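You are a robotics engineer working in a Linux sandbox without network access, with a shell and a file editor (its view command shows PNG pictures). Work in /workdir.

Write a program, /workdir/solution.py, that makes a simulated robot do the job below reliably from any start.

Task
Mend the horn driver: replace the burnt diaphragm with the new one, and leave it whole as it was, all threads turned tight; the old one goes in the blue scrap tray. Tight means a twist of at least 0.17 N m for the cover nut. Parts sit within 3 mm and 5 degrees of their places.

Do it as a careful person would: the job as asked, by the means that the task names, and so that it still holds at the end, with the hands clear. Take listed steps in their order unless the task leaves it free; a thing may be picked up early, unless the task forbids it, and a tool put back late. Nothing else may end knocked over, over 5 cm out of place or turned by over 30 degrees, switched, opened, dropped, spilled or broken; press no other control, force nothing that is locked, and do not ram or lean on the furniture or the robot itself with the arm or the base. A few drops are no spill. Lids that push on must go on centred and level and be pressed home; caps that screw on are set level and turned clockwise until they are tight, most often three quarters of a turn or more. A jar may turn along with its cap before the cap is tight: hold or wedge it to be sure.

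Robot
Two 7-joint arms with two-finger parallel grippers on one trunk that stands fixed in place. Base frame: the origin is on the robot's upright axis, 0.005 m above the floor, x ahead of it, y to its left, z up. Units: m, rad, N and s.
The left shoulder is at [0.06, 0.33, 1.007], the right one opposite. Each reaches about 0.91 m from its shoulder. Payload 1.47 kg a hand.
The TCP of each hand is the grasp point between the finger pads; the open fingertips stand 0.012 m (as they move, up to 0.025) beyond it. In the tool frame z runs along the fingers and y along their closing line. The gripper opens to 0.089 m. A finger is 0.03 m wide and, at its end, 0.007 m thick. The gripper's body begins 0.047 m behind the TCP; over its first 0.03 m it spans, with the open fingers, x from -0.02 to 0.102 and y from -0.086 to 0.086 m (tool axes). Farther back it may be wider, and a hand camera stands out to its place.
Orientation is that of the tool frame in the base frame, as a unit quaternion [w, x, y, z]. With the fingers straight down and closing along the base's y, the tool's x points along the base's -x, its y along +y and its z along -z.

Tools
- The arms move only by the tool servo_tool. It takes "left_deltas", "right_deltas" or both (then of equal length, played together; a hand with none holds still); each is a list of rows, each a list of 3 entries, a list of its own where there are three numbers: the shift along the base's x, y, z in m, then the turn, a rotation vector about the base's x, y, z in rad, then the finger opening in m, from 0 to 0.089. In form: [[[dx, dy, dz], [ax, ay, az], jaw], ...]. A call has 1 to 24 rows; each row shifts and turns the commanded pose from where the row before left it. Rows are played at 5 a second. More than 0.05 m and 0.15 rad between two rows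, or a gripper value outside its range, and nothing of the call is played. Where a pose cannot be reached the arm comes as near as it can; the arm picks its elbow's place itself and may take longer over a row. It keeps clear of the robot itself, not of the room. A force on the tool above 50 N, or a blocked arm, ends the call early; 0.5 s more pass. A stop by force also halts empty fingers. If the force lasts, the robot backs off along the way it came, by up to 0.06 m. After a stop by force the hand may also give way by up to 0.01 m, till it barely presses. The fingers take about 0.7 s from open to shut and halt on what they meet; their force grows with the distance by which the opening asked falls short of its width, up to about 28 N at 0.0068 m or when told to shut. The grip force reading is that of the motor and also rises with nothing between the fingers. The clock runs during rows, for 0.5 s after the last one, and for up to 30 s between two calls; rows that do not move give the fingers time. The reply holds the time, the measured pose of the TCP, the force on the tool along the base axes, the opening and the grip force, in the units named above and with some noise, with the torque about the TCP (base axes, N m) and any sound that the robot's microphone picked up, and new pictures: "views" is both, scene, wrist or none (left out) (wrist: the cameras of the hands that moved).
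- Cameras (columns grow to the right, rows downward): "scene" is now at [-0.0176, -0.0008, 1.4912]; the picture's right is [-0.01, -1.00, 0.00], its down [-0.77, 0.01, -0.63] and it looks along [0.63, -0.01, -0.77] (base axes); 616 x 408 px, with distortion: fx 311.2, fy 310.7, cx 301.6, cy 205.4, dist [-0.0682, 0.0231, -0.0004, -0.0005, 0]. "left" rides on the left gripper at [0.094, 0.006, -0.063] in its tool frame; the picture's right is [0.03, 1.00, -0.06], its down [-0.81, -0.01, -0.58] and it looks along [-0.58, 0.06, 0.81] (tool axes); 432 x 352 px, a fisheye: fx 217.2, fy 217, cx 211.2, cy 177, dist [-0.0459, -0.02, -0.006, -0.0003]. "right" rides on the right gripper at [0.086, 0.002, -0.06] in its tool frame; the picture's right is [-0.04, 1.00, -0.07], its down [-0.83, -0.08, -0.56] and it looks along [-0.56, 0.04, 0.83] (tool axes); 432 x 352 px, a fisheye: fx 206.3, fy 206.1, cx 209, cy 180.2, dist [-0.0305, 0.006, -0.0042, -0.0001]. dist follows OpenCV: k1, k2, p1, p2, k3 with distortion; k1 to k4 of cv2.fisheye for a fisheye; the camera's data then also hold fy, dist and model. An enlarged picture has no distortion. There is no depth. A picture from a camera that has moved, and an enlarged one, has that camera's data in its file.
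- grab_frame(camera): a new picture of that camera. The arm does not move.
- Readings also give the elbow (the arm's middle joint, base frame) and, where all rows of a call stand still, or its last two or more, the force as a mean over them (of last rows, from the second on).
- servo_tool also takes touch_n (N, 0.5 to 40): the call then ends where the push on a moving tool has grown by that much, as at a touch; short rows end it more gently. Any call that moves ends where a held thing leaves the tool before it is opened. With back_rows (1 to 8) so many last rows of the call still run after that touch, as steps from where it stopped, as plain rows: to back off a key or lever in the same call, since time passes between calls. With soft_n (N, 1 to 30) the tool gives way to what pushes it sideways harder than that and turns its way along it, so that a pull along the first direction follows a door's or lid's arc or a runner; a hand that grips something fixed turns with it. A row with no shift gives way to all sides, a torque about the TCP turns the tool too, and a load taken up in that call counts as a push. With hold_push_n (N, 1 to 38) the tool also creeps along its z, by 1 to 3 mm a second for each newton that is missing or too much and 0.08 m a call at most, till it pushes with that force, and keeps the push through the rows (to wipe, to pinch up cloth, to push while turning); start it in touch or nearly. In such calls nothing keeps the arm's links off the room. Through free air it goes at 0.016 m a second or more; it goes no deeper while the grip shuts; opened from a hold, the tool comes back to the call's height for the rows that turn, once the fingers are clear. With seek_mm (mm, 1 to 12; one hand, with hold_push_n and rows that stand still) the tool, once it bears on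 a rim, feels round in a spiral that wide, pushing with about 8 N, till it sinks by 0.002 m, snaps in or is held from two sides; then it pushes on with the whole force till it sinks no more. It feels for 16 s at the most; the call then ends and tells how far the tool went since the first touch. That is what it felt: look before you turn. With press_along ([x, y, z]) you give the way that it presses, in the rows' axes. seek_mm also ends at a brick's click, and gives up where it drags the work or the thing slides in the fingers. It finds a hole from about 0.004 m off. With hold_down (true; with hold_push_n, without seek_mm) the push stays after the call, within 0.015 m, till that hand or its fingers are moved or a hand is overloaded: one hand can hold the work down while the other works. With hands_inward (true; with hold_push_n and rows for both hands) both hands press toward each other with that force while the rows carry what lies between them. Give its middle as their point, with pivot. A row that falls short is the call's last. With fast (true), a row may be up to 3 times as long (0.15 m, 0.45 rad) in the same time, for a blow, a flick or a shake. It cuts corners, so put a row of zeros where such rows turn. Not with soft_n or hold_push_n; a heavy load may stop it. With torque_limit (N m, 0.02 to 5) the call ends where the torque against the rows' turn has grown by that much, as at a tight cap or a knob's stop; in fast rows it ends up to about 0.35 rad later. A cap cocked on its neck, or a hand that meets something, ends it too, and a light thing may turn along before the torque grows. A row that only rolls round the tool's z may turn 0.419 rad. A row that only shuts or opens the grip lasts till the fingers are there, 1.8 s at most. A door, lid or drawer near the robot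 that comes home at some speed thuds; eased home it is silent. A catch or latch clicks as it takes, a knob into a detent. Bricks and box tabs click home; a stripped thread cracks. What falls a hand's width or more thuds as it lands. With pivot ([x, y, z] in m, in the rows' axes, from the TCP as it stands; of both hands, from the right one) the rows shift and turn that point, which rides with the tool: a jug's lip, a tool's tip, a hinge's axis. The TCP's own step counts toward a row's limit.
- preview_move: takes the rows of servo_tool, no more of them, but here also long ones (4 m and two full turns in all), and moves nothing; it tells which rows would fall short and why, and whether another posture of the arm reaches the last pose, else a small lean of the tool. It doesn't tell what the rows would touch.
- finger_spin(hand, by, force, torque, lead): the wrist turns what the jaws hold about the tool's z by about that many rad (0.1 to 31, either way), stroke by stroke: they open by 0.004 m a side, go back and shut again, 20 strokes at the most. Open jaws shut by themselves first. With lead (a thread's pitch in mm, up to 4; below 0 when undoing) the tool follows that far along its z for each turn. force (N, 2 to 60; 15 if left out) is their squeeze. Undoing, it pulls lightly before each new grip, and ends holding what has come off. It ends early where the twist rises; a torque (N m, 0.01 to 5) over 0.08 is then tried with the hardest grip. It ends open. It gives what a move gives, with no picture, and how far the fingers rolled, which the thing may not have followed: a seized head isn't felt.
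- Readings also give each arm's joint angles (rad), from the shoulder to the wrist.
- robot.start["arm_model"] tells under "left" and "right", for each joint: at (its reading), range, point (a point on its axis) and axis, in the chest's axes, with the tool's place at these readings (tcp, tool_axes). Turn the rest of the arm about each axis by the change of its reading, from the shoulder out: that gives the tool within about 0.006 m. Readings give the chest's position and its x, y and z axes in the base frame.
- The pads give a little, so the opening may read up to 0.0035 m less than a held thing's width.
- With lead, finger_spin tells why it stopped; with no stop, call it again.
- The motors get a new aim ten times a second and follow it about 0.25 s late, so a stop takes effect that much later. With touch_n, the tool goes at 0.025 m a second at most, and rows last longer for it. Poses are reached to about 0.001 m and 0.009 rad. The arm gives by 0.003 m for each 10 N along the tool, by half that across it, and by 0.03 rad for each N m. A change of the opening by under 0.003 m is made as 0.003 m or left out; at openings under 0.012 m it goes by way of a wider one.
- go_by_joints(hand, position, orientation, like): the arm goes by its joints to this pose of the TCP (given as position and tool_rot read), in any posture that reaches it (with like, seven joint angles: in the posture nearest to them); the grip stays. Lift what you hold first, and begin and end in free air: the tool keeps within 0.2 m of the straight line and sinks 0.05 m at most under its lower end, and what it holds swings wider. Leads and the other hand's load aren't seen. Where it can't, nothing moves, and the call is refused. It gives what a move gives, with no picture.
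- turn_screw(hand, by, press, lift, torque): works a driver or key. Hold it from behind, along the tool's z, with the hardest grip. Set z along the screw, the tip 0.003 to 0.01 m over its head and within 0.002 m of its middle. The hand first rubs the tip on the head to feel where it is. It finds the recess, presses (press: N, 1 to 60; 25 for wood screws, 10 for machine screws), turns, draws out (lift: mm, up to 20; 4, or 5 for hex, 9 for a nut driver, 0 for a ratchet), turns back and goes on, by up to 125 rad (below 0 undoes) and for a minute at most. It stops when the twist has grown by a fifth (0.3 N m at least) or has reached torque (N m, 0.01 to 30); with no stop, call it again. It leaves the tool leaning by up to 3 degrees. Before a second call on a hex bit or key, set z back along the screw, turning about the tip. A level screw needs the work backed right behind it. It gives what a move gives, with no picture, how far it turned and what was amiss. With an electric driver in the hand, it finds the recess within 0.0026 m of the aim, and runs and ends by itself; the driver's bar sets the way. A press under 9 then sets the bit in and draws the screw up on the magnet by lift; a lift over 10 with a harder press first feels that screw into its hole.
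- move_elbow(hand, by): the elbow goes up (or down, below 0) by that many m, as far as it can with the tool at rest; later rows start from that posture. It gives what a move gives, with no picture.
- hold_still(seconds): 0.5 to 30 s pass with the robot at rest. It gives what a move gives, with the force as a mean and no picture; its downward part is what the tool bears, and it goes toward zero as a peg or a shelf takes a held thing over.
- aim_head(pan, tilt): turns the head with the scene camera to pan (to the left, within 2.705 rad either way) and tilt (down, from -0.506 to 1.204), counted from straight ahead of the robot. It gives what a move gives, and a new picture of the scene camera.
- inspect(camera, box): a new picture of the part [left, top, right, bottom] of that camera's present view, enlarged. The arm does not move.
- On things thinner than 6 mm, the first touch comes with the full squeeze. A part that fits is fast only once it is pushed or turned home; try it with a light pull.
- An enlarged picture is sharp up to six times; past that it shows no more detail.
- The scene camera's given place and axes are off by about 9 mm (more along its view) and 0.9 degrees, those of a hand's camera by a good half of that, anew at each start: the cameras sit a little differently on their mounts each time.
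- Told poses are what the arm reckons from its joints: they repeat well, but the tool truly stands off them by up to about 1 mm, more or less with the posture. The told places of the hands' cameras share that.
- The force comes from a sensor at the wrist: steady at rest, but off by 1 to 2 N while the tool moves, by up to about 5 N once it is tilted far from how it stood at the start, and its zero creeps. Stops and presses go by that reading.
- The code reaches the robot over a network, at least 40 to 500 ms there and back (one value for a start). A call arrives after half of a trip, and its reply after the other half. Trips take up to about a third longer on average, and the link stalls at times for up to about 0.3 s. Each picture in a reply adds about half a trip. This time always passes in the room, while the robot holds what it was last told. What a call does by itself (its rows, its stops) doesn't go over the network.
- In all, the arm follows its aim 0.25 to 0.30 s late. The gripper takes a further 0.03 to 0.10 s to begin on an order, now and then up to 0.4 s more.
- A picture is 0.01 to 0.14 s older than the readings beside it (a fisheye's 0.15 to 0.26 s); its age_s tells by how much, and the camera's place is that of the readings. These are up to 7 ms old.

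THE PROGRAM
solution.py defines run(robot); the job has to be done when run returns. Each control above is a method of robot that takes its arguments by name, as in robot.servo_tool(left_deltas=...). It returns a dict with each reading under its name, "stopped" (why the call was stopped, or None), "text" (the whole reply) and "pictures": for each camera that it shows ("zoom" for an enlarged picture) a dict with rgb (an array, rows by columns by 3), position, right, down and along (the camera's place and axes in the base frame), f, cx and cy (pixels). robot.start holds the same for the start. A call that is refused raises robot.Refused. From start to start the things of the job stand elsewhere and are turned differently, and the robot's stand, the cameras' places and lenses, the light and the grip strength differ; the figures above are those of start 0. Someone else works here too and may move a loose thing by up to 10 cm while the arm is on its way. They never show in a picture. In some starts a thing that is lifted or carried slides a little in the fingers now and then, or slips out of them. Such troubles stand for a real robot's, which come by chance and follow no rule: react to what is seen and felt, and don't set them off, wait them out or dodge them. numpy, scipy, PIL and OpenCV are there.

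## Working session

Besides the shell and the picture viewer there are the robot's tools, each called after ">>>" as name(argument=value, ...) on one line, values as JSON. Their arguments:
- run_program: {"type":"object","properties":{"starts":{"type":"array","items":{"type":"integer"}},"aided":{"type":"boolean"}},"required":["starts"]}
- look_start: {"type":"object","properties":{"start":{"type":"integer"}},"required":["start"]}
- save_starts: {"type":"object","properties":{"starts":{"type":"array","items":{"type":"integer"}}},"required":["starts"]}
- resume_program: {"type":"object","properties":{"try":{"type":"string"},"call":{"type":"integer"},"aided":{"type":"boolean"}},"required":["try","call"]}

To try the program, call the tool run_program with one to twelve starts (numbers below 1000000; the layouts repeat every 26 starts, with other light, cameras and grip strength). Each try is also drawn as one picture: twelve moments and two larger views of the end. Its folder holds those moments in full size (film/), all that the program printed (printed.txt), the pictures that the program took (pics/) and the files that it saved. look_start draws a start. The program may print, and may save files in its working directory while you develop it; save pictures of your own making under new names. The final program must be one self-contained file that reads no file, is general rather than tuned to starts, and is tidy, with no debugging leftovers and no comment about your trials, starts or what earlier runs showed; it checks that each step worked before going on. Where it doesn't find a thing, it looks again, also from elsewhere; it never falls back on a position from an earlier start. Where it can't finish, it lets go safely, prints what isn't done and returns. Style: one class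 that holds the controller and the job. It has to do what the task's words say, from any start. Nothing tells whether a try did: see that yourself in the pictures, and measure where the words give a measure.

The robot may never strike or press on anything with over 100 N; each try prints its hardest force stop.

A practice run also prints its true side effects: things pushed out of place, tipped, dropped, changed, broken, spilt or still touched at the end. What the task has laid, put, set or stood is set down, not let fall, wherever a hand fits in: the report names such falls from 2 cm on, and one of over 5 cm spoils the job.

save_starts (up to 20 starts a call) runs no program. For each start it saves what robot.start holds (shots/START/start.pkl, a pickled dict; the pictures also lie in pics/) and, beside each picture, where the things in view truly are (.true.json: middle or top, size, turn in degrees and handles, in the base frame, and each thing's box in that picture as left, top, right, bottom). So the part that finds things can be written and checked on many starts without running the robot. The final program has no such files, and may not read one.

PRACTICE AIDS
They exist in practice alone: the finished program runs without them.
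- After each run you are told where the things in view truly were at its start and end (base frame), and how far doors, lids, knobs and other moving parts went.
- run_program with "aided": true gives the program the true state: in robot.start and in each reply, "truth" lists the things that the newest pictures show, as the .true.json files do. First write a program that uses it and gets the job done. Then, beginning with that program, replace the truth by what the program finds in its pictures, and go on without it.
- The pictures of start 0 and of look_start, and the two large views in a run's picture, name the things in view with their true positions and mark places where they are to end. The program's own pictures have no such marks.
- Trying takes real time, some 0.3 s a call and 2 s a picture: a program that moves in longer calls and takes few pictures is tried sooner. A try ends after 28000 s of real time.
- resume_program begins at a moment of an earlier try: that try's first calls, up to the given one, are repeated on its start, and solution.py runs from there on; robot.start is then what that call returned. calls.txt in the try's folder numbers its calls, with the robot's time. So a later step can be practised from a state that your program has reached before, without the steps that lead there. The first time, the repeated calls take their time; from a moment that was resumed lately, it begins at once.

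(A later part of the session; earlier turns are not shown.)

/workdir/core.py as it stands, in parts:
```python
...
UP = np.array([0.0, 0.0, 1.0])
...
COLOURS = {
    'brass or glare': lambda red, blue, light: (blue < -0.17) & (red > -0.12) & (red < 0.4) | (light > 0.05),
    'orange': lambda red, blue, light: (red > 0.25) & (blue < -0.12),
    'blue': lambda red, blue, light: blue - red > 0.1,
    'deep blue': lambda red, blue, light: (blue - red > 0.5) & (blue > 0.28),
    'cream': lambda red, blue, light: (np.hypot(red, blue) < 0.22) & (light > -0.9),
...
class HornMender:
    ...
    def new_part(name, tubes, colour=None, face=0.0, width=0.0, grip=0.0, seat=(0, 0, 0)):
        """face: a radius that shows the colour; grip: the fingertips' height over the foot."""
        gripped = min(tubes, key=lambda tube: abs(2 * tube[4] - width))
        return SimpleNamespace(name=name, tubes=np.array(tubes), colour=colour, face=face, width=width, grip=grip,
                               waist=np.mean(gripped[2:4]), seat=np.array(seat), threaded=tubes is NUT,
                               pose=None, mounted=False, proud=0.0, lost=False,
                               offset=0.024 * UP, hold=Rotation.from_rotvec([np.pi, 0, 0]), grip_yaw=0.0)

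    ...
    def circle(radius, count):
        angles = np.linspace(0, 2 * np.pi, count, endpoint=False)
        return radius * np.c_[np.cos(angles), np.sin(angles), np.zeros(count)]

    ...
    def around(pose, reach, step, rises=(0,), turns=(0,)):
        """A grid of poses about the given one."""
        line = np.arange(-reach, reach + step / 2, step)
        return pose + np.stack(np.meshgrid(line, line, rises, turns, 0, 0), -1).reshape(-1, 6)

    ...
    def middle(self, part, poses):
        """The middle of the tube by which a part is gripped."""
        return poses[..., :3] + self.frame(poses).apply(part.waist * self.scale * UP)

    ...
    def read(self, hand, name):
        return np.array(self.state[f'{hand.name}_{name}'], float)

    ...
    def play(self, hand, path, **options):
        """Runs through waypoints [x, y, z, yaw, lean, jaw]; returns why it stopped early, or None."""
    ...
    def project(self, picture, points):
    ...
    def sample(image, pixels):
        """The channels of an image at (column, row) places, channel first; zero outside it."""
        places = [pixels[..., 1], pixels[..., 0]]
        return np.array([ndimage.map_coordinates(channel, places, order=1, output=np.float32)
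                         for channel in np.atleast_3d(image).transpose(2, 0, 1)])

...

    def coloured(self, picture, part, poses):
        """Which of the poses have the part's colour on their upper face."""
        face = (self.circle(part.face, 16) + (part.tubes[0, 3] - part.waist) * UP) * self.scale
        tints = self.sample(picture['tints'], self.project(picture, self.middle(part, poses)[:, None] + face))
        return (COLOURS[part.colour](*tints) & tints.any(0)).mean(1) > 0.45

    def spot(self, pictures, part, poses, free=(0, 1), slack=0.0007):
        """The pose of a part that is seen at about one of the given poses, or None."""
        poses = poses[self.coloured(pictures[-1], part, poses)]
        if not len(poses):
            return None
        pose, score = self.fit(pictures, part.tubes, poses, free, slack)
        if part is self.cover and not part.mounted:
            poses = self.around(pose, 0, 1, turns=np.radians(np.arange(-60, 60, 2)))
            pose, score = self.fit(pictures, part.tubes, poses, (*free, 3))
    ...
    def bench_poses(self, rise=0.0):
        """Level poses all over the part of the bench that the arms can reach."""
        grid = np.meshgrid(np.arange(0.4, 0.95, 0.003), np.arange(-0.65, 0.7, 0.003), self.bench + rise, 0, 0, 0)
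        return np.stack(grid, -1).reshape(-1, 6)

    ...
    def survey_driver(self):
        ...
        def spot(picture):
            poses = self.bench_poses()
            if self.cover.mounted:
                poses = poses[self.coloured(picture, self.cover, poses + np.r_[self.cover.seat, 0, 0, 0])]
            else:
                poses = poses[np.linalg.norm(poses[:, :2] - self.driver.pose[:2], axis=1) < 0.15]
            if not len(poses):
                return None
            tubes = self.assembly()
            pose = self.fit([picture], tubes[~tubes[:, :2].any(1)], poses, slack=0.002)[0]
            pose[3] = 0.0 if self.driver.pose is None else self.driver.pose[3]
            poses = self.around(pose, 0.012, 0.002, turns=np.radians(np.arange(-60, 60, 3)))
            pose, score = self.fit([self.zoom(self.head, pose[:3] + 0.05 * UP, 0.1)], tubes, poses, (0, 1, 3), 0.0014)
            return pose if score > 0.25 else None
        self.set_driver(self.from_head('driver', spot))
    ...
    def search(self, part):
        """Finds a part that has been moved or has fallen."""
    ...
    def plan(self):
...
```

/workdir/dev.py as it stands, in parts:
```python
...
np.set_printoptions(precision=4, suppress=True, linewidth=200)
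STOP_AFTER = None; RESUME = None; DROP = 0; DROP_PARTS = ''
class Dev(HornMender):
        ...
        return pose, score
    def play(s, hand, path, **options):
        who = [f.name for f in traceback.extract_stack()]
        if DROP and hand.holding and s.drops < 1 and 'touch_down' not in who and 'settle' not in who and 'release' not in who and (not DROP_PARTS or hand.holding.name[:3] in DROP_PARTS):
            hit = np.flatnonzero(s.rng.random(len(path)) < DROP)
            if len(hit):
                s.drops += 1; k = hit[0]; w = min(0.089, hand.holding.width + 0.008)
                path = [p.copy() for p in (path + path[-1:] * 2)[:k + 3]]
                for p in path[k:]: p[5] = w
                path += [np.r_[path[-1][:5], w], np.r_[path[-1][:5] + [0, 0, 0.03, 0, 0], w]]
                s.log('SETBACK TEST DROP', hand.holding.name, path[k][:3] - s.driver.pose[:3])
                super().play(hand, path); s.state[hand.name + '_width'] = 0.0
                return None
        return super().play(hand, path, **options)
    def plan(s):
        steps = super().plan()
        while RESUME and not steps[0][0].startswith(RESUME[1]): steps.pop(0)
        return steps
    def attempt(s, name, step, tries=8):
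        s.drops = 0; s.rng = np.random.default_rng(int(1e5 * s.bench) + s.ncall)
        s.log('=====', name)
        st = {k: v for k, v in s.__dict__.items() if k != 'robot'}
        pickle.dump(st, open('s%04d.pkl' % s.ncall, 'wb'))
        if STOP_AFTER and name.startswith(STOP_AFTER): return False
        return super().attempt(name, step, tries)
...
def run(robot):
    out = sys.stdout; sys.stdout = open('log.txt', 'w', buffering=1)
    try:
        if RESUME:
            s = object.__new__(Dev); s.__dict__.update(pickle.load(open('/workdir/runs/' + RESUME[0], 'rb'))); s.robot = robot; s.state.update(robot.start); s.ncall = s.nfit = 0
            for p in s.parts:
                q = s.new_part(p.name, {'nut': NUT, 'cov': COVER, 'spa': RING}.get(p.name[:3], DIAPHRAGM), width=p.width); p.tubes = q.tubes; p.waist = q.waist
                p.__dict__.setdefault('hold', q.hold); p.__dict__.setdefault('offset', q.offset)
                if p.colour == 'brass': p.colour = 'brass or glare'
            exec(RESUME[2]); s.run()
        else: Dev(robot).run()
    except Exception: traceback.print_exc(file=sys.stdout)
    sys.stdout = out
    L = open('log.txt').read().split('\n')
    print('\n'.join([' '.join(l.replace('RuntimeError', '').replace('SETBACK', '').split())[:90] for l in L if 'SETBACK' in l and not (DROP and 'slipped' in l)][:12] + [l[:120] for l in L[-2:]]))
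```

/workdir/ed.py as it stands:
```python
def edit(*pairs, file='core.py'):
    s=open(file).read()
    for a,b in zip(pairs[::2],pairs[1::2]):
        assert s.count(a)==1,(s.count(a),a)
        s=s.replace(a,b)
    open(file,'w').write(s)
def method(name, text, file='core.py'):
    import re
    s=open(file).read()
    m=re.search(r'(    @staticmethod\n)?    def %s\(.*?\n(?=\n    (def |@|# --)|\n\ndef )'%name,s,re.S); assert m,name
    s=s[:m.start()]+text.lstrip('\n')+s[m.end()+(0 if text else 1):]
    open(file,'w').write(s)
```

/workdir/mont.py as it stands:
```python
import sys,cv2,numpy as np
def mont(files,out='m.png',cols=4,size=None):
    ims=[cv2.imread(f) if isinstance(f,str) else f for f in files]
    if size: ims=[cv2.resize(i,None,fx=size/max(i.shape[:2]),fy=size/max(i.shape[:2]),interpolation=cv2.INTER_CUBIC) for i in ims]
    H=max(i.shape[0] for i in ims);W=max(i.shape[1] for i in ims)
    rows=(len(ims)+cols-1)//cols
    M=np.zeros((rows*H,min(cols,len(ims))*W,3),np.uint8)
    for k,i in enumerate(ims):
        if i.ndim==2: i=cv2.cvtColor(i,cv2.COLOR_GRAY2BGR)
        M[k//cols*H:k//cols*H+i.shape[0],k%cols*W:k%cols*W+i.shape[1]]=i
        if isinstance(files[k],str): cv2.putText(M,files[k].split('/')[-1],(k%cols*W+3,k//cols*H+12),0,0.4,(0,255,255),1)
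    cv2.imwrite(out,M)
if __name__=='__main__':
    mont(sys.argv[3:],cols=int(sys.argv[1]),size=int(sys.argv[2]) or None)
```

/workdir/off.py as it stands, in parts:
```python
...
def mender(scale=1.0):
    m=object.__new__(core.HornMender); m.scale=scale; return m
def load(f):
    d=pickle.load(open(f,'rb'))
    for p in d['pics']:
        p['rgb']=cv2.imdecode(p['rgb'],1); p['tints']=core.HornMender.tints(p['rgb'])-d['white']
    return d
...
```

```bash
cd /workdir; cat > col3.py <<'EOF'
from off import *
from multiprocessing import Pool
TAPE={'026_start2':(23,43,44,45,46,47,48),'026_start6':(23,43,44,45,46,47,48,49,50,51)}
def fit(f):
    d=pickle.load(open(f,'rb'))
    if d.get('part')!='new diaphragm' or 'white' not in d: return []
    d=load(f); m=mender(d['scale']); p=d['pics'][-1]
    tape=int(f[-7:-4]) in TAPE.get(f.split('/')[1],())
    c=[m.sample(p['tints'],m.project(p,(m.circle(r,16)+0.0086*core.UP)*m.scale+d['pose'][:3])).T for r in (0.022,0.012)]
    return [('tape' if tape else 'dia',d['who'],f,c,d['score'])]
if __name__=='__main__':
    R=sum(Pool(2).map(fit,glob.glob('runs/0[12]*/f[0-9]*.pkl')),[]); np.set_printoptions(precision=2)
    for key in sorted({r[:2] for r in R}):
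        v=np.array([np.r_[np.median(r[3][1],0),r[4]] for r in R if r[:2]==key])
        print(key,len(v),*[np.percentile(v[:,i],[0,50,100]) for i in range(4)])
    for r in sorted(R,key=lambda r:-np.median(r[3][0][:,1]/r[3][0][:,0]))[:26]: print(*r[:3],np.median(r[3][0],0),np.median(r[3][1],0),'%.2f'%r[4])
EOF
python3 col3.py; cat runs/026*/log.txt | grep fit# | python3 -c "
import sys,re,collections,numpy as np
D=collections.defaultdict(list)
for l in sys.stdin:
    m=re.search(r'fit#\d+ (\S+) (...).*?(\(.*?\)).*score (\S+)',l); D[m[2],m[1],m[3]].append(float(m[4]))
for k in sorted(D): print(*k,len(D[k]),sorted(D[k])[:4],np.median(D[k]).round(2))"
```

```text
('dia', 'calibrate') 5 [0.11 0.13 0.15] [-0.32 -0.3  -0.28] [-0.31 -0.22 -0.04] [0.62 0.67 0.9 ]
('dia', 'check_seated') 22 [0.09 0.14 0.21] [-0.46 -0.4  -0.28] [-0.78 -0.56 -0.3 ] [0.42 0.79 0.94]
('dia', 'examine') 3 [0.08 0.14 0.2 ] [-0.38 -0.37 -0.37] [-0.59 -0.51 -0.28] [0.69 0.73 0.91]
('dia', 'from_head') 32 [0.09 0.15 0.22] [-0.44 -0.35 -0.27] [-0.36 -0.2   0.15] [0.8  0.88 0.9 ]
('dia', 'search') 3 [0.09 0.1  0.2 ] [-0.38 -0.38 -0.37] [-0.33 -0.26 -0.21] [0.93 0.93 0.94]
('dia', 'sight') 43 [0.09 0.15 0.22] [-0.46 -0.4  -0.27] [-0.81 -0.59 -0.29] [0.53 0.73 0.94]
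('dia', 'sight_held') 42 [0.08 0.13 0.22] [-0.46 -0.4  -0.26] [-0.84 -0.66 -0.34] [0.39 0.68 0.87]
('tape', 'examine') 6 [0.07 0.1  0.11] [-0.19 -0.18 -0.13] [-0.92 -0.88 -0.77] [0.29 0.33 0.37]
('tape', 'from_head') 2 [0.09 0.13 0.17] [-0.23 -0.23 -0.22] [-1.05 -0.99 -0.92] [0.79 0.84 0.89]
('tape', 'search') 7 [0.02 0.08 0.91] [-0.27 -0.21  0.03] [-1.51 -1.07 -0.87] [0.33 0.56 0.72]
('tape', 'sight') 2 [0.02 0.06 0.1 ] [-0.18 -0.09 -0.  ] [-1.47 -1.4  -1.34] [0.2  0.23 0.25]
tape examine runs/026_start6/f047.pkl [ 1.02 -0.17 -1.35] [ 0.11 -0.17 -0.88] 0.36
tape search runs/026_start6/f046.pkl [ 0.89 -0.15 -1.1 ] [ 0.1  -0.27 -0.96] 0.56
tape examine runs/026_start2/f047.pkl [ 0.35 -0.14 -1.14] [ 0.07 -0.13 -0.91] 0.29
tape examine runs/026_start6/f049.pkl [ 1.   -0.16 -1.36] [ 0.11 -0.18 -0.92] 0.32
tape examine runs/026_start6/f045.pkl [ 1.   -0.17 -1.28] [ 0.11 -0.18 -0.77] 0.37
tape examine runs/026_start6/f051.pkl [ 1.03 -0.17 -1.32] [ 0.1  -0.19 -0.79] 0.34
tape examine runs/026_start2/f045.pkl [ 0.76 -0.13 -1.21] [ 0.08 -0.18 -0.87] 0.30
tape search runs/026_start6/f048.pkl [ 0.52 -0.1  -1.17] [ 0.91 -0.24 -1.5 ] 0.37
tape search runs/026_start6/f050.pkl [ 0.75 -0.17 -0.96] [ 0.02  0.03 -1.07] 0.65
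tape sight runs/026_start6/f043.pkl [ 0.86 -0.18 -1.3 ] [ 0.1  -0.18 -1.47] 0.25
tape sight runs/026_start2/f043.pkl [ 0.81 -0.16 -1.54] [ 0.02 -0.   -1.34] 0.20
tape search runs/026_start6/f044.pkl [ 0.8  -0.18 -1.06] [ 0.06  0.01 -0.87] 0.71
tape search runs/026_start2/f048.pkl [ 0.47 -0.13 -0.98] [ 0.87 -0.22 -1.51] 0.33
tape from_head runs/026_start6/f023.pkl [ 0.46 -0.14 -0.72] [ 0.17 -0.22 -0.92] 0.79
dia sight_held runs/026_start8/f057.pkl [ 0.51 -0.18 -0.86] [ 0.18 -0.26 -0.7 ] 0.61
dia sight_held runs/026_start8/f056.pkl [ 0.5  -0.19 -0.87] [ 0.18 -0.27 -0.69] 0.67
dia sight runs/026_start8/f055.pkl [ 0.5  -0.19 -0.57] [ 0.19 -0.27 -0.39] 0.62
dia check_seated runs/026_start8/f058.pkl [ 0.56 -0.25 -0.75] [ 0.19 -0.28 -0.52] 0.68
tape from_head runs/026_start2/f023.pkl [ 0.35 -0.17 -0.74] [ 0.09 -0.23 -1.05] 0.89
tape search runs/026_start2/f044.pkl [ 0.37 -0.14 -1.18] [ 0.02  0.02 -0.89] 0.72
dia from_head runs/016_start12/f023.pkl [ 0.44 -0.25 -0.46] [ 0.18 -0.34 -0.22] 0.80
tape search runs/026_start2/f046.pkl [ 0.32 -0.18 -0.63] [ 0.08 -0.21 -1.14] 0.49
dia from_head runs/026_start12/f023.pkl [ 0.47 -0.27 -0.41] [ 0.16 -0.33 -0.11] 0.83
dia from_head runs/016_start4/f059.pkl [ 0.47 -0.29 -0.53] [ 0.15 -0.31 -0.23] 0.90
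dia from_head runs/016_start4/f073.pkl [ 0.47 -0.3  -0.53] [ 0.14 -0.32 -0.23] 0.90
dia from_head runs/016_start4/f046.pkl [ 0.47 -0.3  -0.53] [ 0.14 -0.32 -0.23] 0.89
bur check_scrapped (0, 1) 7 [0.4, 0.56, 0.59, 0.59] 0.59
bur examine (0, 1, 2, 4, 5) 1 [0.55] 0.55
bur search (0, 1) 1 [0.71] 0.71
bur sight (0, 1) 17 [0.07, 0.49, 0.53, 0.54] 0.59
bur sight_marks (0, 1, 2) 5 [0.56, 0.57, 0.58, 0.61] 0.58
cov check_seated (0, 1, 4, 5) 7 [0.54, 0.57, 0.57, 0.58] 0.58
cov check_seated (0, 1, 4, 5, 3) 7 [0.53, 0.57, 0.58, 0.58] 0.58
cov examine (0, 1, 2, 4, 5) 1 [0.68] 0.68
cov examine (0, 1, 2, 4, 5, 3) 1 [0.68] 0.68
cov search (0, 1) 1 [0.94] 0.94
cov search (0, 1, 3) 1 [0.94] 0.94
cov sight (0, 1) 22 [0.04, 0.45, 0.48, 0.48] 0.6
cov sight (0, 1, 3) 15 [0.06, 0.48, 0.57, 0.61] 0.64
cov sight_held (0, 1) 7 [0.5, 0.52, 0.64, 0.67] 0.67
cov sight_held (0, 1, 2, 4, 5) 7 [0.67, 0.68, 0.68, 0.68] 0.68
cov sight_held (0, 1, 2, 4, 5, 3) 7 [0.67, 0.68, 0.68, 0.68] 0.68
cov sight_marks (0, 1, 2) 35 [0.52, 0.53, 0.53, 0.53] 0.55
mag check_driver (0, 1, 3) 107 [0.7, 0.72, 0.72, 0.72] 0.81
mag from_head (0, 1) 7 [0.68, 0.72, 0.75, 0.75] 0.75
mag from_head (0, 1, 3) 7 [0.28, 0.31, 0.36, 0.41] 0.41
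new check_seated (0, 1, 4, 5) 7 [0.68, 0.68, 0.79, 0.79] 0.79
new examine (0, 1, 2, 4, 5) 8 [0.29, 0.3, 0.32, 0.34] 0.35
new from_head (0, 1) 8 [0.79, 0.83, 0.85, 0.87] 0.88
new search (0, 1) 9 [0.33, 0.37, 0.49, 0.56] 0.65
new sight (0, 1) 13 [0.2, 0.25, 0.57, 0.59] 0.67
new sight_held (0, 1) 6 [0.55, 0.56, 0.61, 0.62] 0.62
new sight_held (0, 1, 2, 4, 5) 7 [0.66, 0.66, 0.67, 0.68] 0.68
nut examine (0, 1, 2, 4, 5) 1 [0.73] 0.73
nut fasten (0, 1, 2) 21 [0.73, 0.74, 0.75, 0.76] 0.78
nut search (0, 1) 1 [0.85] 0.85
nut sight (0, 1) 63 [0.7, 0.72, 0.72, 0.73] 0.8
nut sight_held (0, 1) 21 [0.64, 0.65, 0.65, 0.67] 0.73
nut sight_held (0, 1, 2, 4, 5) 21 [0.67, 0.68, 0.68, 0.69] 0.75
nut sight_marks (0, 1, 2) 105 [0.58, 0.58, 0.6, 0.6] 0.76
spa check_seated (0, 1, 4, 5) 7 [0.72, 0.77, 0.78, 0.78] 0.78
spa sight (0, 1) 21 [0.55, 0.6, 0.61, 0.62] 0.75
spa sight_held (0, 1) 7 [0.5, 0.58, 0.58, 0.6] 0.6
spa sight_held (0, 1, 2, 4, 5) 8 [0.51, 0.63, 0.63, 0.63] 0.64
```

```bash
cd /workdir; cat > p14.py <<'EOF'
from ed import *
edit("(red > 0.25) & (blue < -0.12)","(red > 0.25) & (blue < -0.25 * red)",
"return pose if score > 0.25 else None","return pose if score > 0.17 else None")
method('coloured','''
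    def coloured(self, picture, part, poses):
        """Which of the poses have the part's colour on their upper face; the new diaphragm also has a bright dome."""
        def tints(radius):
            ring = (self.circle(radius, 16) + (part.tubes[0, 3] - part.waist) * UP) * self.scale
            return self.sample(picture['tints'], self.project(picture, self.middle(part, poses)[:, None] + ring))

        face = tints(part.face)
        tests = [COLOURS[part.colour](*face) & face.any(0)]
        if part is self.new:
            dome = tints(0.011)
            tests.append(COLOURS['brass or glare'](*dome) & (dome[2] > face[2] - 0.03))
        return (np.mean(tests, axis=2) > 0.45).all(0)
''')
EOF
python3 p14.py; cat > col4.py <<'EOF'
from off import *
from col3 import TAPE
from multiprocessing import Pool
def fit(f):
    d=pickle.load(open(f,'rb'))
    if d.get('part')!='new diaphragm' or 'white' not in d: return []
    d=load(f); m=mender(d['scale']); p=d['pics'][-1]; m.new=m.new_part('new diaphragm', core.DIAPHRAGM, 'orange', 0.022, 0.052); m.cover=None; m.bench=d['pose'][2]
    tape=int(f[-7:-4]) in TAPE.get(f.split('/')[1],())
    n=m.coloured(p,m.new,m.around(d['pose'],0.009,0.003)).sum(); e=None
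    if d['who']=='from_head':
        P=m.bench_poses(); P=P[m.coloured(p,m.new,P)]; T=[t for t in d['truth'] if t['name']=='new diaphragm' and 'centre' in t]
        if T: far=np.linalg.norm(P[:,:2]-T[0]['centre'][:2],axis=1)>0.03; e=((~far).sum(),far.sum(),P[far,:2].mean(0) if far.any() else '', m.fit([p],m.new.tubes,P[far],slack=0.002)[1] if far.any() else '')
    return [(tape,d['who'],f,n,e)]
if __name__=='__main__':
    R=sum(Pool(2).map(fit,glob.glob('runs/0[12]*/f[0-9]*.pkl')),[])
    for key in sorted({r[:2] for r in R}): print(key,sorted(int(r[3]) for r in R if r[:2]==key)[:9])
    for r in R:
        if r[4] and r[4][1]: print(r[2],*r[4])
EOF
python3 col4.py; python3 -c "
import json,glob,collections
C=collections.Counter()
for f in glob.glob('shots/*/pics/*.true.json'):
    for t in json.load(open(f))['things']:
        if t.get('tilt'): C[t['name'],t['tilt']]+=1
print(C)"
```

```text
(False, 'calibrate') [21, 21, 25, 25, 26]
(False, 'check_seated') [13, 14, 14, 15, 16, 16, 16, 16, 17]
(False, 'examine') [21, 21, 22]
(False, 'from_head') [24, 28, 30, 30, 30, 30, 30, 30, 31]
(False, 'search') [19, 26, 29]
(False, 'sight') [14, 15, 16, 16, 16, 16, 17, 17, 17]
(False, 'sight_held') [16, 17, 17, 17, 19, 19, 19, 20, 20]
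(True, 'examine') [0, 0, 0, 0, 0, 0]
(True, 'from_head') [0, 0]
(True, 'search') [0, 0, 0, 0, 0, 0, 0]
(True, 'sight') [0, 0]
Counter({('blue memory stick', 90): 3})
```

```bash
cd /workdir; python3 - <<'EOF'
import re
s=open('dev.py').read()
a=s.index('    def play(s, hand'); b=s.index('    def plan(s)')
s=s[:a]+s[b:]
s=s.replace("; DROP = 0; DROP_PARTS = ''","").replace("        s.drops = 0; s.rng = np.random.default_rng(int(1e5 * s.bench) + s.ncall)\n","").replace(" and not (DROP and 'slipped' in l)","")
open('dev.py','w').write(s)
EOF
cat core.py dev.py > solution.py; python3 -c "import solution"; cp core.py core_bak27.py
```

```text
(no output)
```

>>> run_program(starts=[26,27,28,29,30,31,32,33,34,35,36,37], aided=true)

```text
start 26: the program ran to its end; ended at 1065 s after 457 calls; force stops 0; side effects: none; picture: runs/027_start26/film.png
truly, at the start (base frame, m): horn driver magnet middle [0.604, 0.22, 0.794], turned -137.0 degrees; new diaphragm middle [0.635, 0.013, 0.762], turned -174.0 degrees; throat cover middle [0.603, 0.22, 0.827], turned -137.0 degrees; cover nut middle [0.639, 0.182, 0.829], turned -137.0 degrees; cover nut middle [0.619, 0.269, 0.829], turned -137.0 degrees; cover nut middle [0.553, 0.208, 0.829], turned -34.0 degrees; blue scrap tray top [0.648, -0.153, 0.759], turned -106.0 degrees; spirit bottle cap middle [0.812, 0.396, 0.885], turned -111.0 degrees; steel dish middle [0.753, 0.267, 0.771], turned -36.0 degrees; cleaning spirit bottle middle [0.812, 0.396, 0.822], turned -111.0 degrees; blue scrap tray middle [0.648, -0.153, 0.767], turned -106.0 degrees; blue memory stick middle [0.767, 0.157, 0.759], turned -18.0 degrees; supply power switch middle [0.853, 0.306, 0.811], turned to -11.0 degrees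 (shut -11.0, open 11.0); brown capacitor middle [0.739, -0.031, 0.772], turned -43.0 degrees; supply volts knob middle [0.855, 0.246, 0.808], turned to -135.0 degrees (shut -135.0, open 135.0)
truly, at the end (base frame, m): horn driver magnet middle [0.603, 0.221, 0.794], turned -137.0 degrees; new diaphragm middle [0.604, 0.221, 0.806], turned 178.0 degrees; spacer ring middle [0.604, 0.222, 0.811], turned -137.0 degrees; throat cover middle [0.603, 0.222, 0.827], turned -137.0 degrees; cover nut middle [0.638, 0.183, 0.829], turned -156.0 degrees; cover nut middle [0.619, 0.271, 0.829], turned 30.0 degrees; cover nut middle [0.553, 0.21, 0.829], turned 168.0 degrees; burnt diaphragm middle [0.645, -0.151, 0.766], turned -120.0 degrees; blue scrap tray top [0.648, -0.153, 0.759], turned -106.0 degrees
truly, parts that move: supply power switch turns from -11 (shut) to 11 (open) degrees: -11 at the start, -11 to -11 on the way, -11 at the end; supply volts knob turns from -135 (shut) to 135 (open) degrees: -135 at the start, -135 to -135 on the way, -135 at the end; red iron switch turns from -11 (shut) to 11 (open) degrees: -11 at the start, -11 to -11 on the way, -11 at the end
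The horn driver is mended.

start 27: the program ran to its end; ended at 1123 s after 563 calls; force stops 0; side effects: none; picture: runs/027_start27/film.png
truly, at the start (base frame, m): horn driver magnet middle [0.718, 0.341, 0.791], turned -91.0 degrees; new diaphragm middle [0.756, 0.23, 0.76], turned 172.0 degrees; throat cover middle [0.717, 0.341, 0.825], turned -91.0 degrees; cover nut middle [0.77, 0.341, 0.827], turned -91.0 degrees; cover nut middle [0.692, 0.387, 0.827], turned -91.0 degrees; cover nut middle [0.691, 0.297, 0.827], turned 77.0 degrees; blue scrap tray top [0.78, 0.077, 0.757], turned -84.0 degrees; blue scrap tray middle [0.78, 0.077, 0.764], turned -84.0 degrees
truly, at the end (base frame, m): horn driver magnet middle [0.719, 0.341, 0.791], turned -96.0 degrees; new diaphragm middle [0.719, 0.342, 0.804], turned -113.0 degrees; spacer ring middle [0.718, 0.341, 0.809], turned -156.0 degrees; throat cover middle [0.718, 0.342, 0.825], turned -96.0 degrees; cover nut middle [0.771, 0.336, 0.827], turned -86.0 degrees; cover nut middle [0.697, 0.389, 0.827], turned -178.0 degrees; cover nut middle [0.689, 0.299, 0.827], turned 48.0 degrees; burnt diaphragm middle [0.78, 0.078, 0.764], turned -113.0 degrees; blue scrap tray top [0.78, 0.077, 0.757], turned -84.0 degrees
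truly, parts that move: supply volts knob turns from -135 (shut) to 135 (open) degrees: -135 at the start, -135 to -135 on the way, -135 at the end; supply power switch turns from -11 (shut) to 11 (open) degrees: -11 at the start, -11 to -11 on the way, -11 at the end
The horn driver is mended.

start 28: the program ran to its end; ended at 1179 s after 488 calls; force stops 0; side effects: none; picture: runs/027_start28/film.png
truly, at the start (base frame, m): horn driver magnet middle [0.648, 0.218, 0.792], turned -121.0 degrees; new diaphragm middle [0.598, 0.066, 0.762], turned 151.0 degrees; throat cover middle [0.647, 0.218, 0.825], turned -121.0 degrees; cover nut middle [0.691, 0.191, 0.827], turned -121.0 degrees; cover nut middle [0.649, 0.268, 0.827], turned -121.0 degrees; cover nut middle [0.603, 0.193, 0.827], turned -121.0 degrees; blue scrap tray top [0.661, -0.077, 0.759], turned -64.0 degrees; blue scrap tray middle [0.661, -0.077, 0.765], turned -64.0 degrees; brown capacitor middle [0.774, -0.037, 0.771], turned -111.0 degrees
truly, at the end (base frame, m): horn driver magnet middle [0.648, 0.217, 0.792], turned -123.0 degrees; new diaphragm middle [0.649, 0.217, 0.805], turned 152.0 degrees; spacer ring middle [0.649, 0.217, 0.81], turned -117.0 degrees; throat cover middle [0.649, 0.217, 0.825], turned -123.0 degrees; cover nut middle [0.691, 0.19, 0.827], turned 88.0 degrees; cover nut middle [0.651, 0.268, 0.827], turned 140.0 degrees; cover nut middle [0.603, 0.194, 0.826], turned -28.0 degrees; burnt diaphragm middle [0.662, -0.077, 0.766], turned -78.0 degrees; blue scrap tray top [0.661, -0.077, 0.759], turned -64.0 degrees
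truly, parts that move: supply volts knob turns from -135 (shut) to 135 (open) degrees: -135 at the start, -135 to -135 on the way, -135 at the end; supply power switch turns from -11 (shut) to 11 (open) degrees: -11 at the start, -11 to -11 on the way, -11 at the end
The horn driver is mended.

start 29: the program ran to its end; ended at 1111 s after 499 calls; force stops 0; side effects: none; picture: runs/027_start29/film.png
truly, at the start (base frame, m): horn driver magnet middle [0.605, 0.109, 0.794], turned -84.0 degrees; new diaphragm middle [0.602, -0.171, 0.763], turned 151.0 degrees; throat cover middle [0.605, 0.109, 0.828], turned -84.0 degrees; cover nut middle [0.657, 0.114, 0.829], turned -84.0 degrees; cover nut middle [0.575, 0.151, 0.831], turned 3.0 degrees; cover nut middle [0.584, 0.061, 0.83], turned -110.0 degrees; blue scrap tray top [0.706, -0.103, 0.759], turned -155.0 degrees
truly, at the end (base frame, m): horn driver magnet middle [0.605, 0.109, 0.794], turned -85.0 degrees; new diaphragm middle [0.606, 0.108, 0.807], turned -167.0 degrees; spacer ring middle [0.606, 0.109, 0.812], turned -78.0 degrees; throat cover middle [0.605, 0.109, 0.828], turned -85.0 degrees; cover nut middle [0.657, 0.113, 0.829], turned 38.0 degrees; cover nut middle [0.576, 0.151, 0.829], turned -83.0 degrees; cover nut middle [0.583, 0.062, 0.829], turned -95.0 degrees; burnt diaphragm middle [0.705, -0.102, 0.766], turned -140.0 degrees; blue scrap tray top [0.706, -0.103, 0.759], turned -155.0 degrees
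truly, parts that move: supply power switch turns from -11 (shut) to 11 (open) degrees: -11 at the start, -11 to -11 on the way, -11 at the end; supply volts knob turns from -135 (shut) to 135 (open) degrees: -135 at the start, -135 to -135 on the way, -135 at the end; test fan turns from 0 (shut) to 360 (open) degrees: 0 at the start, 0 to 0 on the way, 0 at the end
406 896.4 lower_onto_seat ('the nut 3 slipped out of the fingers')
The horn driver is mended.

start 30: the program ran to its end; ended at 958 s after 479 calls; force stops 0; side effects: none; picture: runs/027_start30/film.png
truly, at the start (base frame, m): horn driver magnet middle [0.652, 0.103, 0.809], turned -103.0 degrees; new diaphragm middle [0.58, 0.021, 0.777], turned -4.0 degrees; throat cover middle [0.652, 0.104, 0.844], turned -103.0 degrees; cover nut middle [0.704, 0.092, 0.847], turned 139.0 degrees; cover nut middle [0.636, 0.155, 0.847], turned 138.0 degrees; cover nut middle [0.615, 0.064, 0.846], turned -103.0 degrees; blue scrap tray top [0.718, -0.094, 0.773], turned -98.0 degrees
truly, at the end (base frame, m): horn driver magnet middle [0.652, 0.104, 0.809], turned -103.0 degrees; new diaphragm middle [0.652, 0.104, 0.823], turned -115.0 degrees; throat cover middle [0.652, 0.104, 0.844], turned -103.0 degrees; cover nut middle [0.704, 0.091, 0.846], turned -164.0 degrees; cover nut middle [0.636, 0.155, 0.846], turned 110.0 degrees; cover nut middle [0.615, 0.064, 0.846], turned 13.0 degrees; burnt diaphragm middle [0.718, -0.093, 0.781], turned 161.0 degrees; blue scrap tray top [0.718, -0.094, 0.773], turned -98.0 degrees
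truly, parts that move: supply volts knob turns from -135 (shut) to 135 (open) degrees: -135 at the start, -135 to -135 on the way, -135 at the end; supply power switch turns from -11 (shut) to 11 (open) degrees: -11 at the start, -11 to -11 on the way, -11 at the end
130 322.6 put_down ('the cover slipped out of the fingers')
The horn driver is mended.

start 31: the program ran to its end; ended at 1004 s after 503 calls; force stops 0; side effects: none; picture: runs/027_start31/film.png
truly, at the start (base frame, m): horn driver magnet middle [0.659, 0.04, 0.798], turned -78.0 degrees; new diaphragm middle [0.645, -0.096, 0.767], turned 175.0 degrees; throat cover middle [0.659, 0.04, 0.832], turned -78.0 degrees; cover nut middle [0.709, 0.051, 0.834], turned 94.0 degrees; cover nut middle [0.624, 0.078, 0.835], turned 158.0 degrees; cover nut middle [0.643, -0.009, 0.833], turned 19.0 degrees; blue scrap tray top [0.61, -0.234, 0.764], turned -82.0 degrees; blue scrap tray middle [0.61, -0.234, 0.771], turned -82.0 degrees
truly, at the end (base frame, m): horn driver magnet middle [0.657, 0.039, 0.798], turned -80.0 degrees; new diaphragm middle [0.657, 0.04, 0.811], turned 176.0 degrees; throat cover middle [0.658, 0.04, 0.832], turned -80.0 degrees; cover nut middle [0.708, 0.048, 0.833], turned -18.0 degrees; cover nut middle [0.624, 0.079, 0.833], turned 113.0 degrees; cover nut middle [0.64, -0.009, 0.833], turned 149.0 degrees; burnt diaphragm middle [0.611, -0.233, 0.771], turned 137.0 degrees; blue scrap tray top [0.61, -0.234, 0.764], turned -82.0 degrees; black key fob middle [0.566, -0.809, 0.764], turned -135.0 degrees; black motorbike key middle [0.445, -0.872, 0.763], turned -165.0 degrees
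truly, parts that move: supply volts knob turns from -135 (shut) to 135 (open) degrees: -135 at the start, -135 to -135 on the way, -135 at the end; supply power switch turns from -11 (shut) to 11 (open) degrees: -11 at the start, -11 to -11 on the way, -11 at the end
The horn driver is mended.

start 32: the program ran to its end; ended at 922 s after 406 calls; force stops 0; side effects: none; picture: runs/027_start32/film.png
truly, at the start (base frame, m): horn driver magnet middle [0.657, 0.377, 0.793], turned -88.0 degrees; new diaphragm middle [0.63, 0.176, 0.762], turned -56.0 degrees; throat cover middle [0.657, 0.377, 0.826], turned -88.0 degrees; cover nut middle [0.708, 0.379, 0.828], turned 56.0 degrees; cover nut middle [0.63, 0.42, 0.827], turned -88.0 degrees; cover nut middle [0.633, 0.332, 0.828], turned 115.0 degrees; blue scrap tray top [0.756, 0.069, 0.759], turned -93.0 degrees
truly, at the end (base frame, m): horn driver magnet middle [0.657, 0.378, 0.793], turned -88.0 degrees; new diaphragm middle [0.658, 0.378, 0.805], turned 84.0 degrees; spacer ring middle [0.658, 0.378, 0.81], turned -99.0 degrees; throat cover middle [0.658, 0.378, 0.826], turned -88.0 degrees; cover nut middle [0.708, 0.379, 0.827], turned -75.0 degrees; cover nut middle [0.63, 0.421, 0.827], turned 78.0 degrees; cover nut middle [0.633, 0.332, 0.827], turned 75.0 degrees; burnt diaphragm middle [0.755, 0.071, 0.766], turned -108.0 degrees; blue scrap tray top [0.756, 0.069, 0.759], turned -93.0 degrees
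truly, parts that move: supply volts knob turns from -135 (shut) to 135 (open) degrees: -135 at the start, -135 to -135 on the way, -135 at the end; supply power switch turns from -11 (shut) to 11 (open) degrees: -11 at the start, -11 to -11 on the way, -11 at the end; test fan turns from 0 (shut) to 360 (open) degrees: 0 at the start, 0 to 0 on the way, 0 at the end
188 466.1 pick ('the new diaphragm is not where it was')
The horn driver is mended.

start 33: the program ran to its end; ended at 1108 s after 474 calls; force stops 0; side effects: hd nut0 on the floor; picture: runs/027_start33/film.png
truly, at the start (base frame, m): horn driver magnet middle [0.673, 0.178, 0.791], turned -140.0 degrees; new diaphragm middle [0.614, -0.095, 0.759], turned -84.0 degrees; throat cover middle [0.673, 0.179, 0.825], turned -140.0 degrees; cover nut middle [0.707, 0.138, 0.827], turned -110.0 degrees; cover nut middle [0.691, 0.227, 0.826], turned -140.0 degrees; cover nut middle [0.622, 0.169, 0.827], turned 167.0 degrees; blue scrap tray top [0.747, 0.019, 0.756], turned 108.0 degrees; blue scrap tray middle [0.747, 0.019, 0.763], turned 108.0 degrees; green capacitor middle [0.799, -0.104, 0.762], turned -130.0 degrees; black capacitor middle [0.806, -0.064, 0.764], turned -106.0 degrees
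truly, at the end (base frame, m): horn driver magnet middle [0.673, 0.178, 0.791], turned -140.0 degrees; new diaphragm middle [0.674, 0.179, 0.804], turned -117.0 degrees; spacer ring middle [0.674, 0.179, 0.809], turned -110.0 degrees; throat cover middle [0.674, 0.179, 0.825], turned -140.0 degrees; cover nut middle [0.023, 0.673, 0.002], turned 73.0 degrees; cover nut middle [0.76, 0.3, 0.76], turned 42.0 degrees; cover nut middle [0.606, 0.284, 0.76], turned 77.0 degrees; burnt diaphragm middle [0.747, 0.02, 0.763], turned -87.0 degrees; blue scrap tray top [0.747, 0.02, 0.756], turned 108.0 degrees
truly, parts that move: supply volts knob turns from -135 (shut) to 135 (open) degrees: -135 at the start, -135 to -135 on the way, -135 at the end; supply power switch turns from -11 (shut) to 11 (open) degrees: -11 at the start, -11 to -11 on the way, -11 at the end
258 558.2 lower_onto_seat ('the nut 1 slipped out of the fingers')
273 595.2 put_down ('the nut 1 slipped out of the fingers')
319 716.7 pick ("stopped in row 7 (left hand): the force on the tool changed by as much as
331 745.1 pick ("stopped in row 7 (left hand): the force on the tool changed by as much as
407 941.1 search ('the nut 1 was not found')
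428 995.3 pick ("stopped in row 7 (left hand): the force on the tool changed by as much as
458 1070.2 pick ("stopped in row 7 (left hand): the force on the tool changed by as much a
470 1099.0 pick ("stopped in row 7 (left hand): the force on the tool changed by as much a
Not done: tighten nut 1, tighten nut 2, tighten nut 3, put the driver back in its place, see that the burnt diaphragm is

start 34: the program ran to its end; ended at 2035 s after 794 calls; force stops 0; side effects: none; picture: runs/027_start34/film.png
truly, at the start (base frame, m): horn driver magnet middle [0.694, 0.128, 0.8], turned -36.0 degrees; new diaphragm middle [0.621, -0.083, 0.768], turned -44.0 degrees; throat cover middle [0.694, 0.128, 0.834], turned -36.0 degrees; cover nut middle [0.724, 0.171, 0.836], turned 66.0 degrees; cover nut middle [0.642, 0.134, 0.836], turned -36.0 degrees; cover nut middle [0.716, 0.081, 0.836], turned 57.0 degrees; blue scrap tray top [0.74, -0.114, 0.765], turned -89.0 degrees; blue scrap tray middle [0.74, -0.114, 0.772], turned -89.0 degrees
truly, at the end (base frame, m): horn driver magnet middle [0.694, 0.128, 0.8], turned -32.0 degrees; new diaphragm middle [0.694, 0.128, 0.813], turned -60.0 degrees; throat cover middle [0.693, 0.128, 0.834], turned -32.0 degrees; cover nut middle [0.722, 0.172, 0.836], turned 94.0 degrees; cover nut middle [0.641, 0.13, 0.836], turned -112.0 degrees; cover nut middle [0.718, 0.082, 0.836], turned -72.0 degrees; burnt diaphragm middle [0.74, -0.114, 0.772], turned 109.0 degrees; blue scrap tray top [0.74, -0.114, 0.765], turned -89.0 degrees
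truly, parts that move: supply volts knob turns from -135 (shut) to 135 (open) degrees: -135 at the start, -135 to -135 on the way, -135 at the end; supply power switch turns from -11 (shut) to 11 (open) degrees: -11 at the start, -11 to -11 on the way, -11 at the end; test fan turns from 0 (shut) to 360 (open) degrees: -0 at the start, -0 to -0 on the way, -0 at the end; red iron switch turns from -11 (shut) to 11 (open) degrees: -11 at the start, -11 to -11 on the way, -11 at the end
206 554.4 put_down ('the burnt diaphragm is not where it was')
425 1024.2 lower_onto_seat ('the nut 2 slipped out of the fingers')
446 1086.8 put_down ('the nut 2 is not where it was')
478 1182.8 pick ("stopped in row 7 (left hand): the force on the tool changed by as much a
513 1285.4 pick ("stopped in row 7 (left hand): the force on the tool changed by as much a
549 1392.5 pick ("stopped in row 7 (left hand): the force on the tool changed by as much a
592 1517.5 put_down ('the nut 2 is not where it was')
619 1601.2 put_down ('the nut 2 is not where it was')
The horn driver is mended.

start 35: the program ran to its end; ended at 965 s after 458 calls; force stops 0; side effects: none; picture: runs/027_start35/film.png
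truly, at the start (base frame, m): horn driver magnet middle [0.675, 0.228, 0.804], turned -49.0 degrees; new diaphragm middle [0.621, 0.011, 0.773], turned 100.0 degrees; throat cover middle [0.674, 0.228, 0.837], turned -49.0 degrees; cover nut middle [0.713, 0.262, 0.839], turned -170.0 degrees; cover nut middle [0.626, 0.244, 0.839], turned -141.0 degrees; cover nut middle [0.685, 0.177, 0.84], turned -55.0 degrees; blue scrap tray top [0.672, -0.151, 0.77], turned -87.0 degrees; blue scrap tray middle [0.672, -0.151, 0.777], turned -87.0 degrees
truly, at the end (base frame, m): horn driver magnet middle [0.675, 0.228, 0.804], turned -49.0 degrees; new diaphragm middle [0.675, 0.228, 0.817], turned 179.0 degrees; spacer ring middle [0.675, 0.229, 0.821], turned -49.0 degrees; throat cover middle [0.675, 0.228, 0.837], turned -49.0 degrees; cover nut middle [0.713, 0.262, 0.839], turned 163.0 degrees; cover nut middle [0.626, 0.244, 0.839], turned 136.0 degrees; cover nut middle [0.685, 0.177, 0.839], turned 51.0 degrees; burnt diaphragm middle [0.67, -0.153, 0.777], turned -103.0 degrees; blue scrap tray top [0.672, -0.151, 0.77], turned -87.0 degrees; black motorbike key middle [0.556, -0.782, 0.769], turned -161.0 degrees
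truly, parts that move: supply volts knob turns from -135 (shut) to 135 (open) degrees: -135 at the start, -135 to -135 on the way, -135 at the end; supply power switch turns from -11 (shut) to 11 (open) degrees: -11 at the start, -11 to -11 on the way, -11 at the end
The horn driver is mended.

start 36: the program ran to its end; ended at 1000 s after 490 calls; force stops 0; side effects: none; picture: runs/027_start36/film.png
truly, at the start (base frame, m): horn driver magnet middle [0.711, 0.058, 0.792], turned -96.0 degrees; new diaphragm middle [0.627, -0.153, 0.761], turned -9.0 degrees; throat cover middle [0.711, 0.058, 0.826], turned -96.0 degrees; cover nut middle [0.763, 0.052, 0.828], turned -4.0 degrees; cover nut middle [0.69, 0.105, 0.828], turned -35.0 degrees; cover nut middle [0.68, 0.016, 0.827], turned -96.0 degrees; blue scrap tray top [0.59, -0.293, 0.757], turned -66.0 degrees; blue scrap tray middle [0.59, -0.293, 0.764], turned -66.0 degrees; brown capacitor middle [0.722, -0.284, 0.769], turned -111.0 degrees; green capacitor middle [0.712, -0.351, 0.763], turned -48.0 degrees
truly, at the end (base frame, m): horn driver magnet middle [0.712, 0.059, 0.792], turned -95.0 degrees; new diaphragm middle [0.712, 0.059, 0.805], turned -111.0 degrees; throat cover middle [0.712, 0.06, 0.826], turned -95.0 degrees; cover nut middle [0.764, 0.055, 0.827], turned 23.0 degrees; cover nut middle [0.69, 0.107, 0.827], turned -66.0 degrees; cover nut middle [0.683, 0.017, 0.827], turned 36.0 degrees; burnt diaphragm middle [0.59, -0.292, 0.764], turned 138.0 degrees; blue scrap tray top [0.59, -0.293, 0.757], turned -66.0 degrees
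truly, parts that move: supply power switch turns from -11 (shut) to 11 (open) degrees: -11 at the start, -11 to -11 on the way, -11 at the end; supply volts knob turns from -135 (shut) to 135 (open) degrees: -135 at the start, -135 to -135 on the way, -135 at the end
The horn driver is mended.

start 37: the program ran to its end; ended at 1091 s after 517 calls; force stops 0; side effects: none; picture: runs/027_start37/film.png
truly, at the start (base frame, m): horn driver magnet middle [0.628, 0.26, 0.803], turned -41.0 degrees; new diaphragm middle [0.73, -0.055, 0.771], turned 40.0 degrees; throat cover middle [0.628, 0.26, 0.838], turned -41.0 degrees; cover nut middle [0.663, 0.3, 0.839], turned -41.0 degrees; cover nut middle [0.576, 0.27, 0.839], turned 45.0 degrees; cover nut middle [0.645, 0.21, 0.841], turned 59.0 degrees; blue scrap tray top [0.626, -0.09, 0.768], turned 19.0 degrees; blue scrap tray middle [0.626, -0.09, 0.774], turned 19.0 degrees; spirit bottle cap middle [0.778, 0.459, 0.894], turned -64.0 degrees
truly, at the end (base frame, m): horn driver magnet middle [0.627, 0.261, 0.803], turned -40.0 degrees; new diaphragm middle [0.627, 0.261, 0.816], turned 121.0 degrees; spacer ring middle [0.627, 0.261, 0.821], turned -40.0 degrees; throat cover middle [0.627, 0.26, 0.838], turned -39.0 degrees; cover nut middle [0.661, 0.302, 0.839], turned -8.0 degrees; cover nut middle [0.574, 0.269, 0.839], turned -14.0 degrees; cover nut middle [0.645, 0.211, 0.839], turned 28.0 degrees; burnt diaphragm middle [0.627, -0.089, 0.775], turned -62.0 degrees; blue scrap tray top [0.626, -0.09, 0.768], turned 19.0 degrees
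truly, parts that move: supply power switch turns from -11 (shut) to 11 (open) degrees: -11 at the start, -11 to -11 on the way, -11 at the end; supply volts knob turns from -135 (shut) to 135 (open) degrees: -135 at the start, -135 to -135 on the way, -135 at the end; test fan turns from 0 (shut) to 360 (open) degrees: 0 at the start, 0 to 0 on the way, 0 at the end
132 339.3 put_down ('the cover slipped out of the fingers')
191 472.8 lay_in_tray ('the burnt diaphragm slipped out of the fingers')
The horn driver is mended.
```

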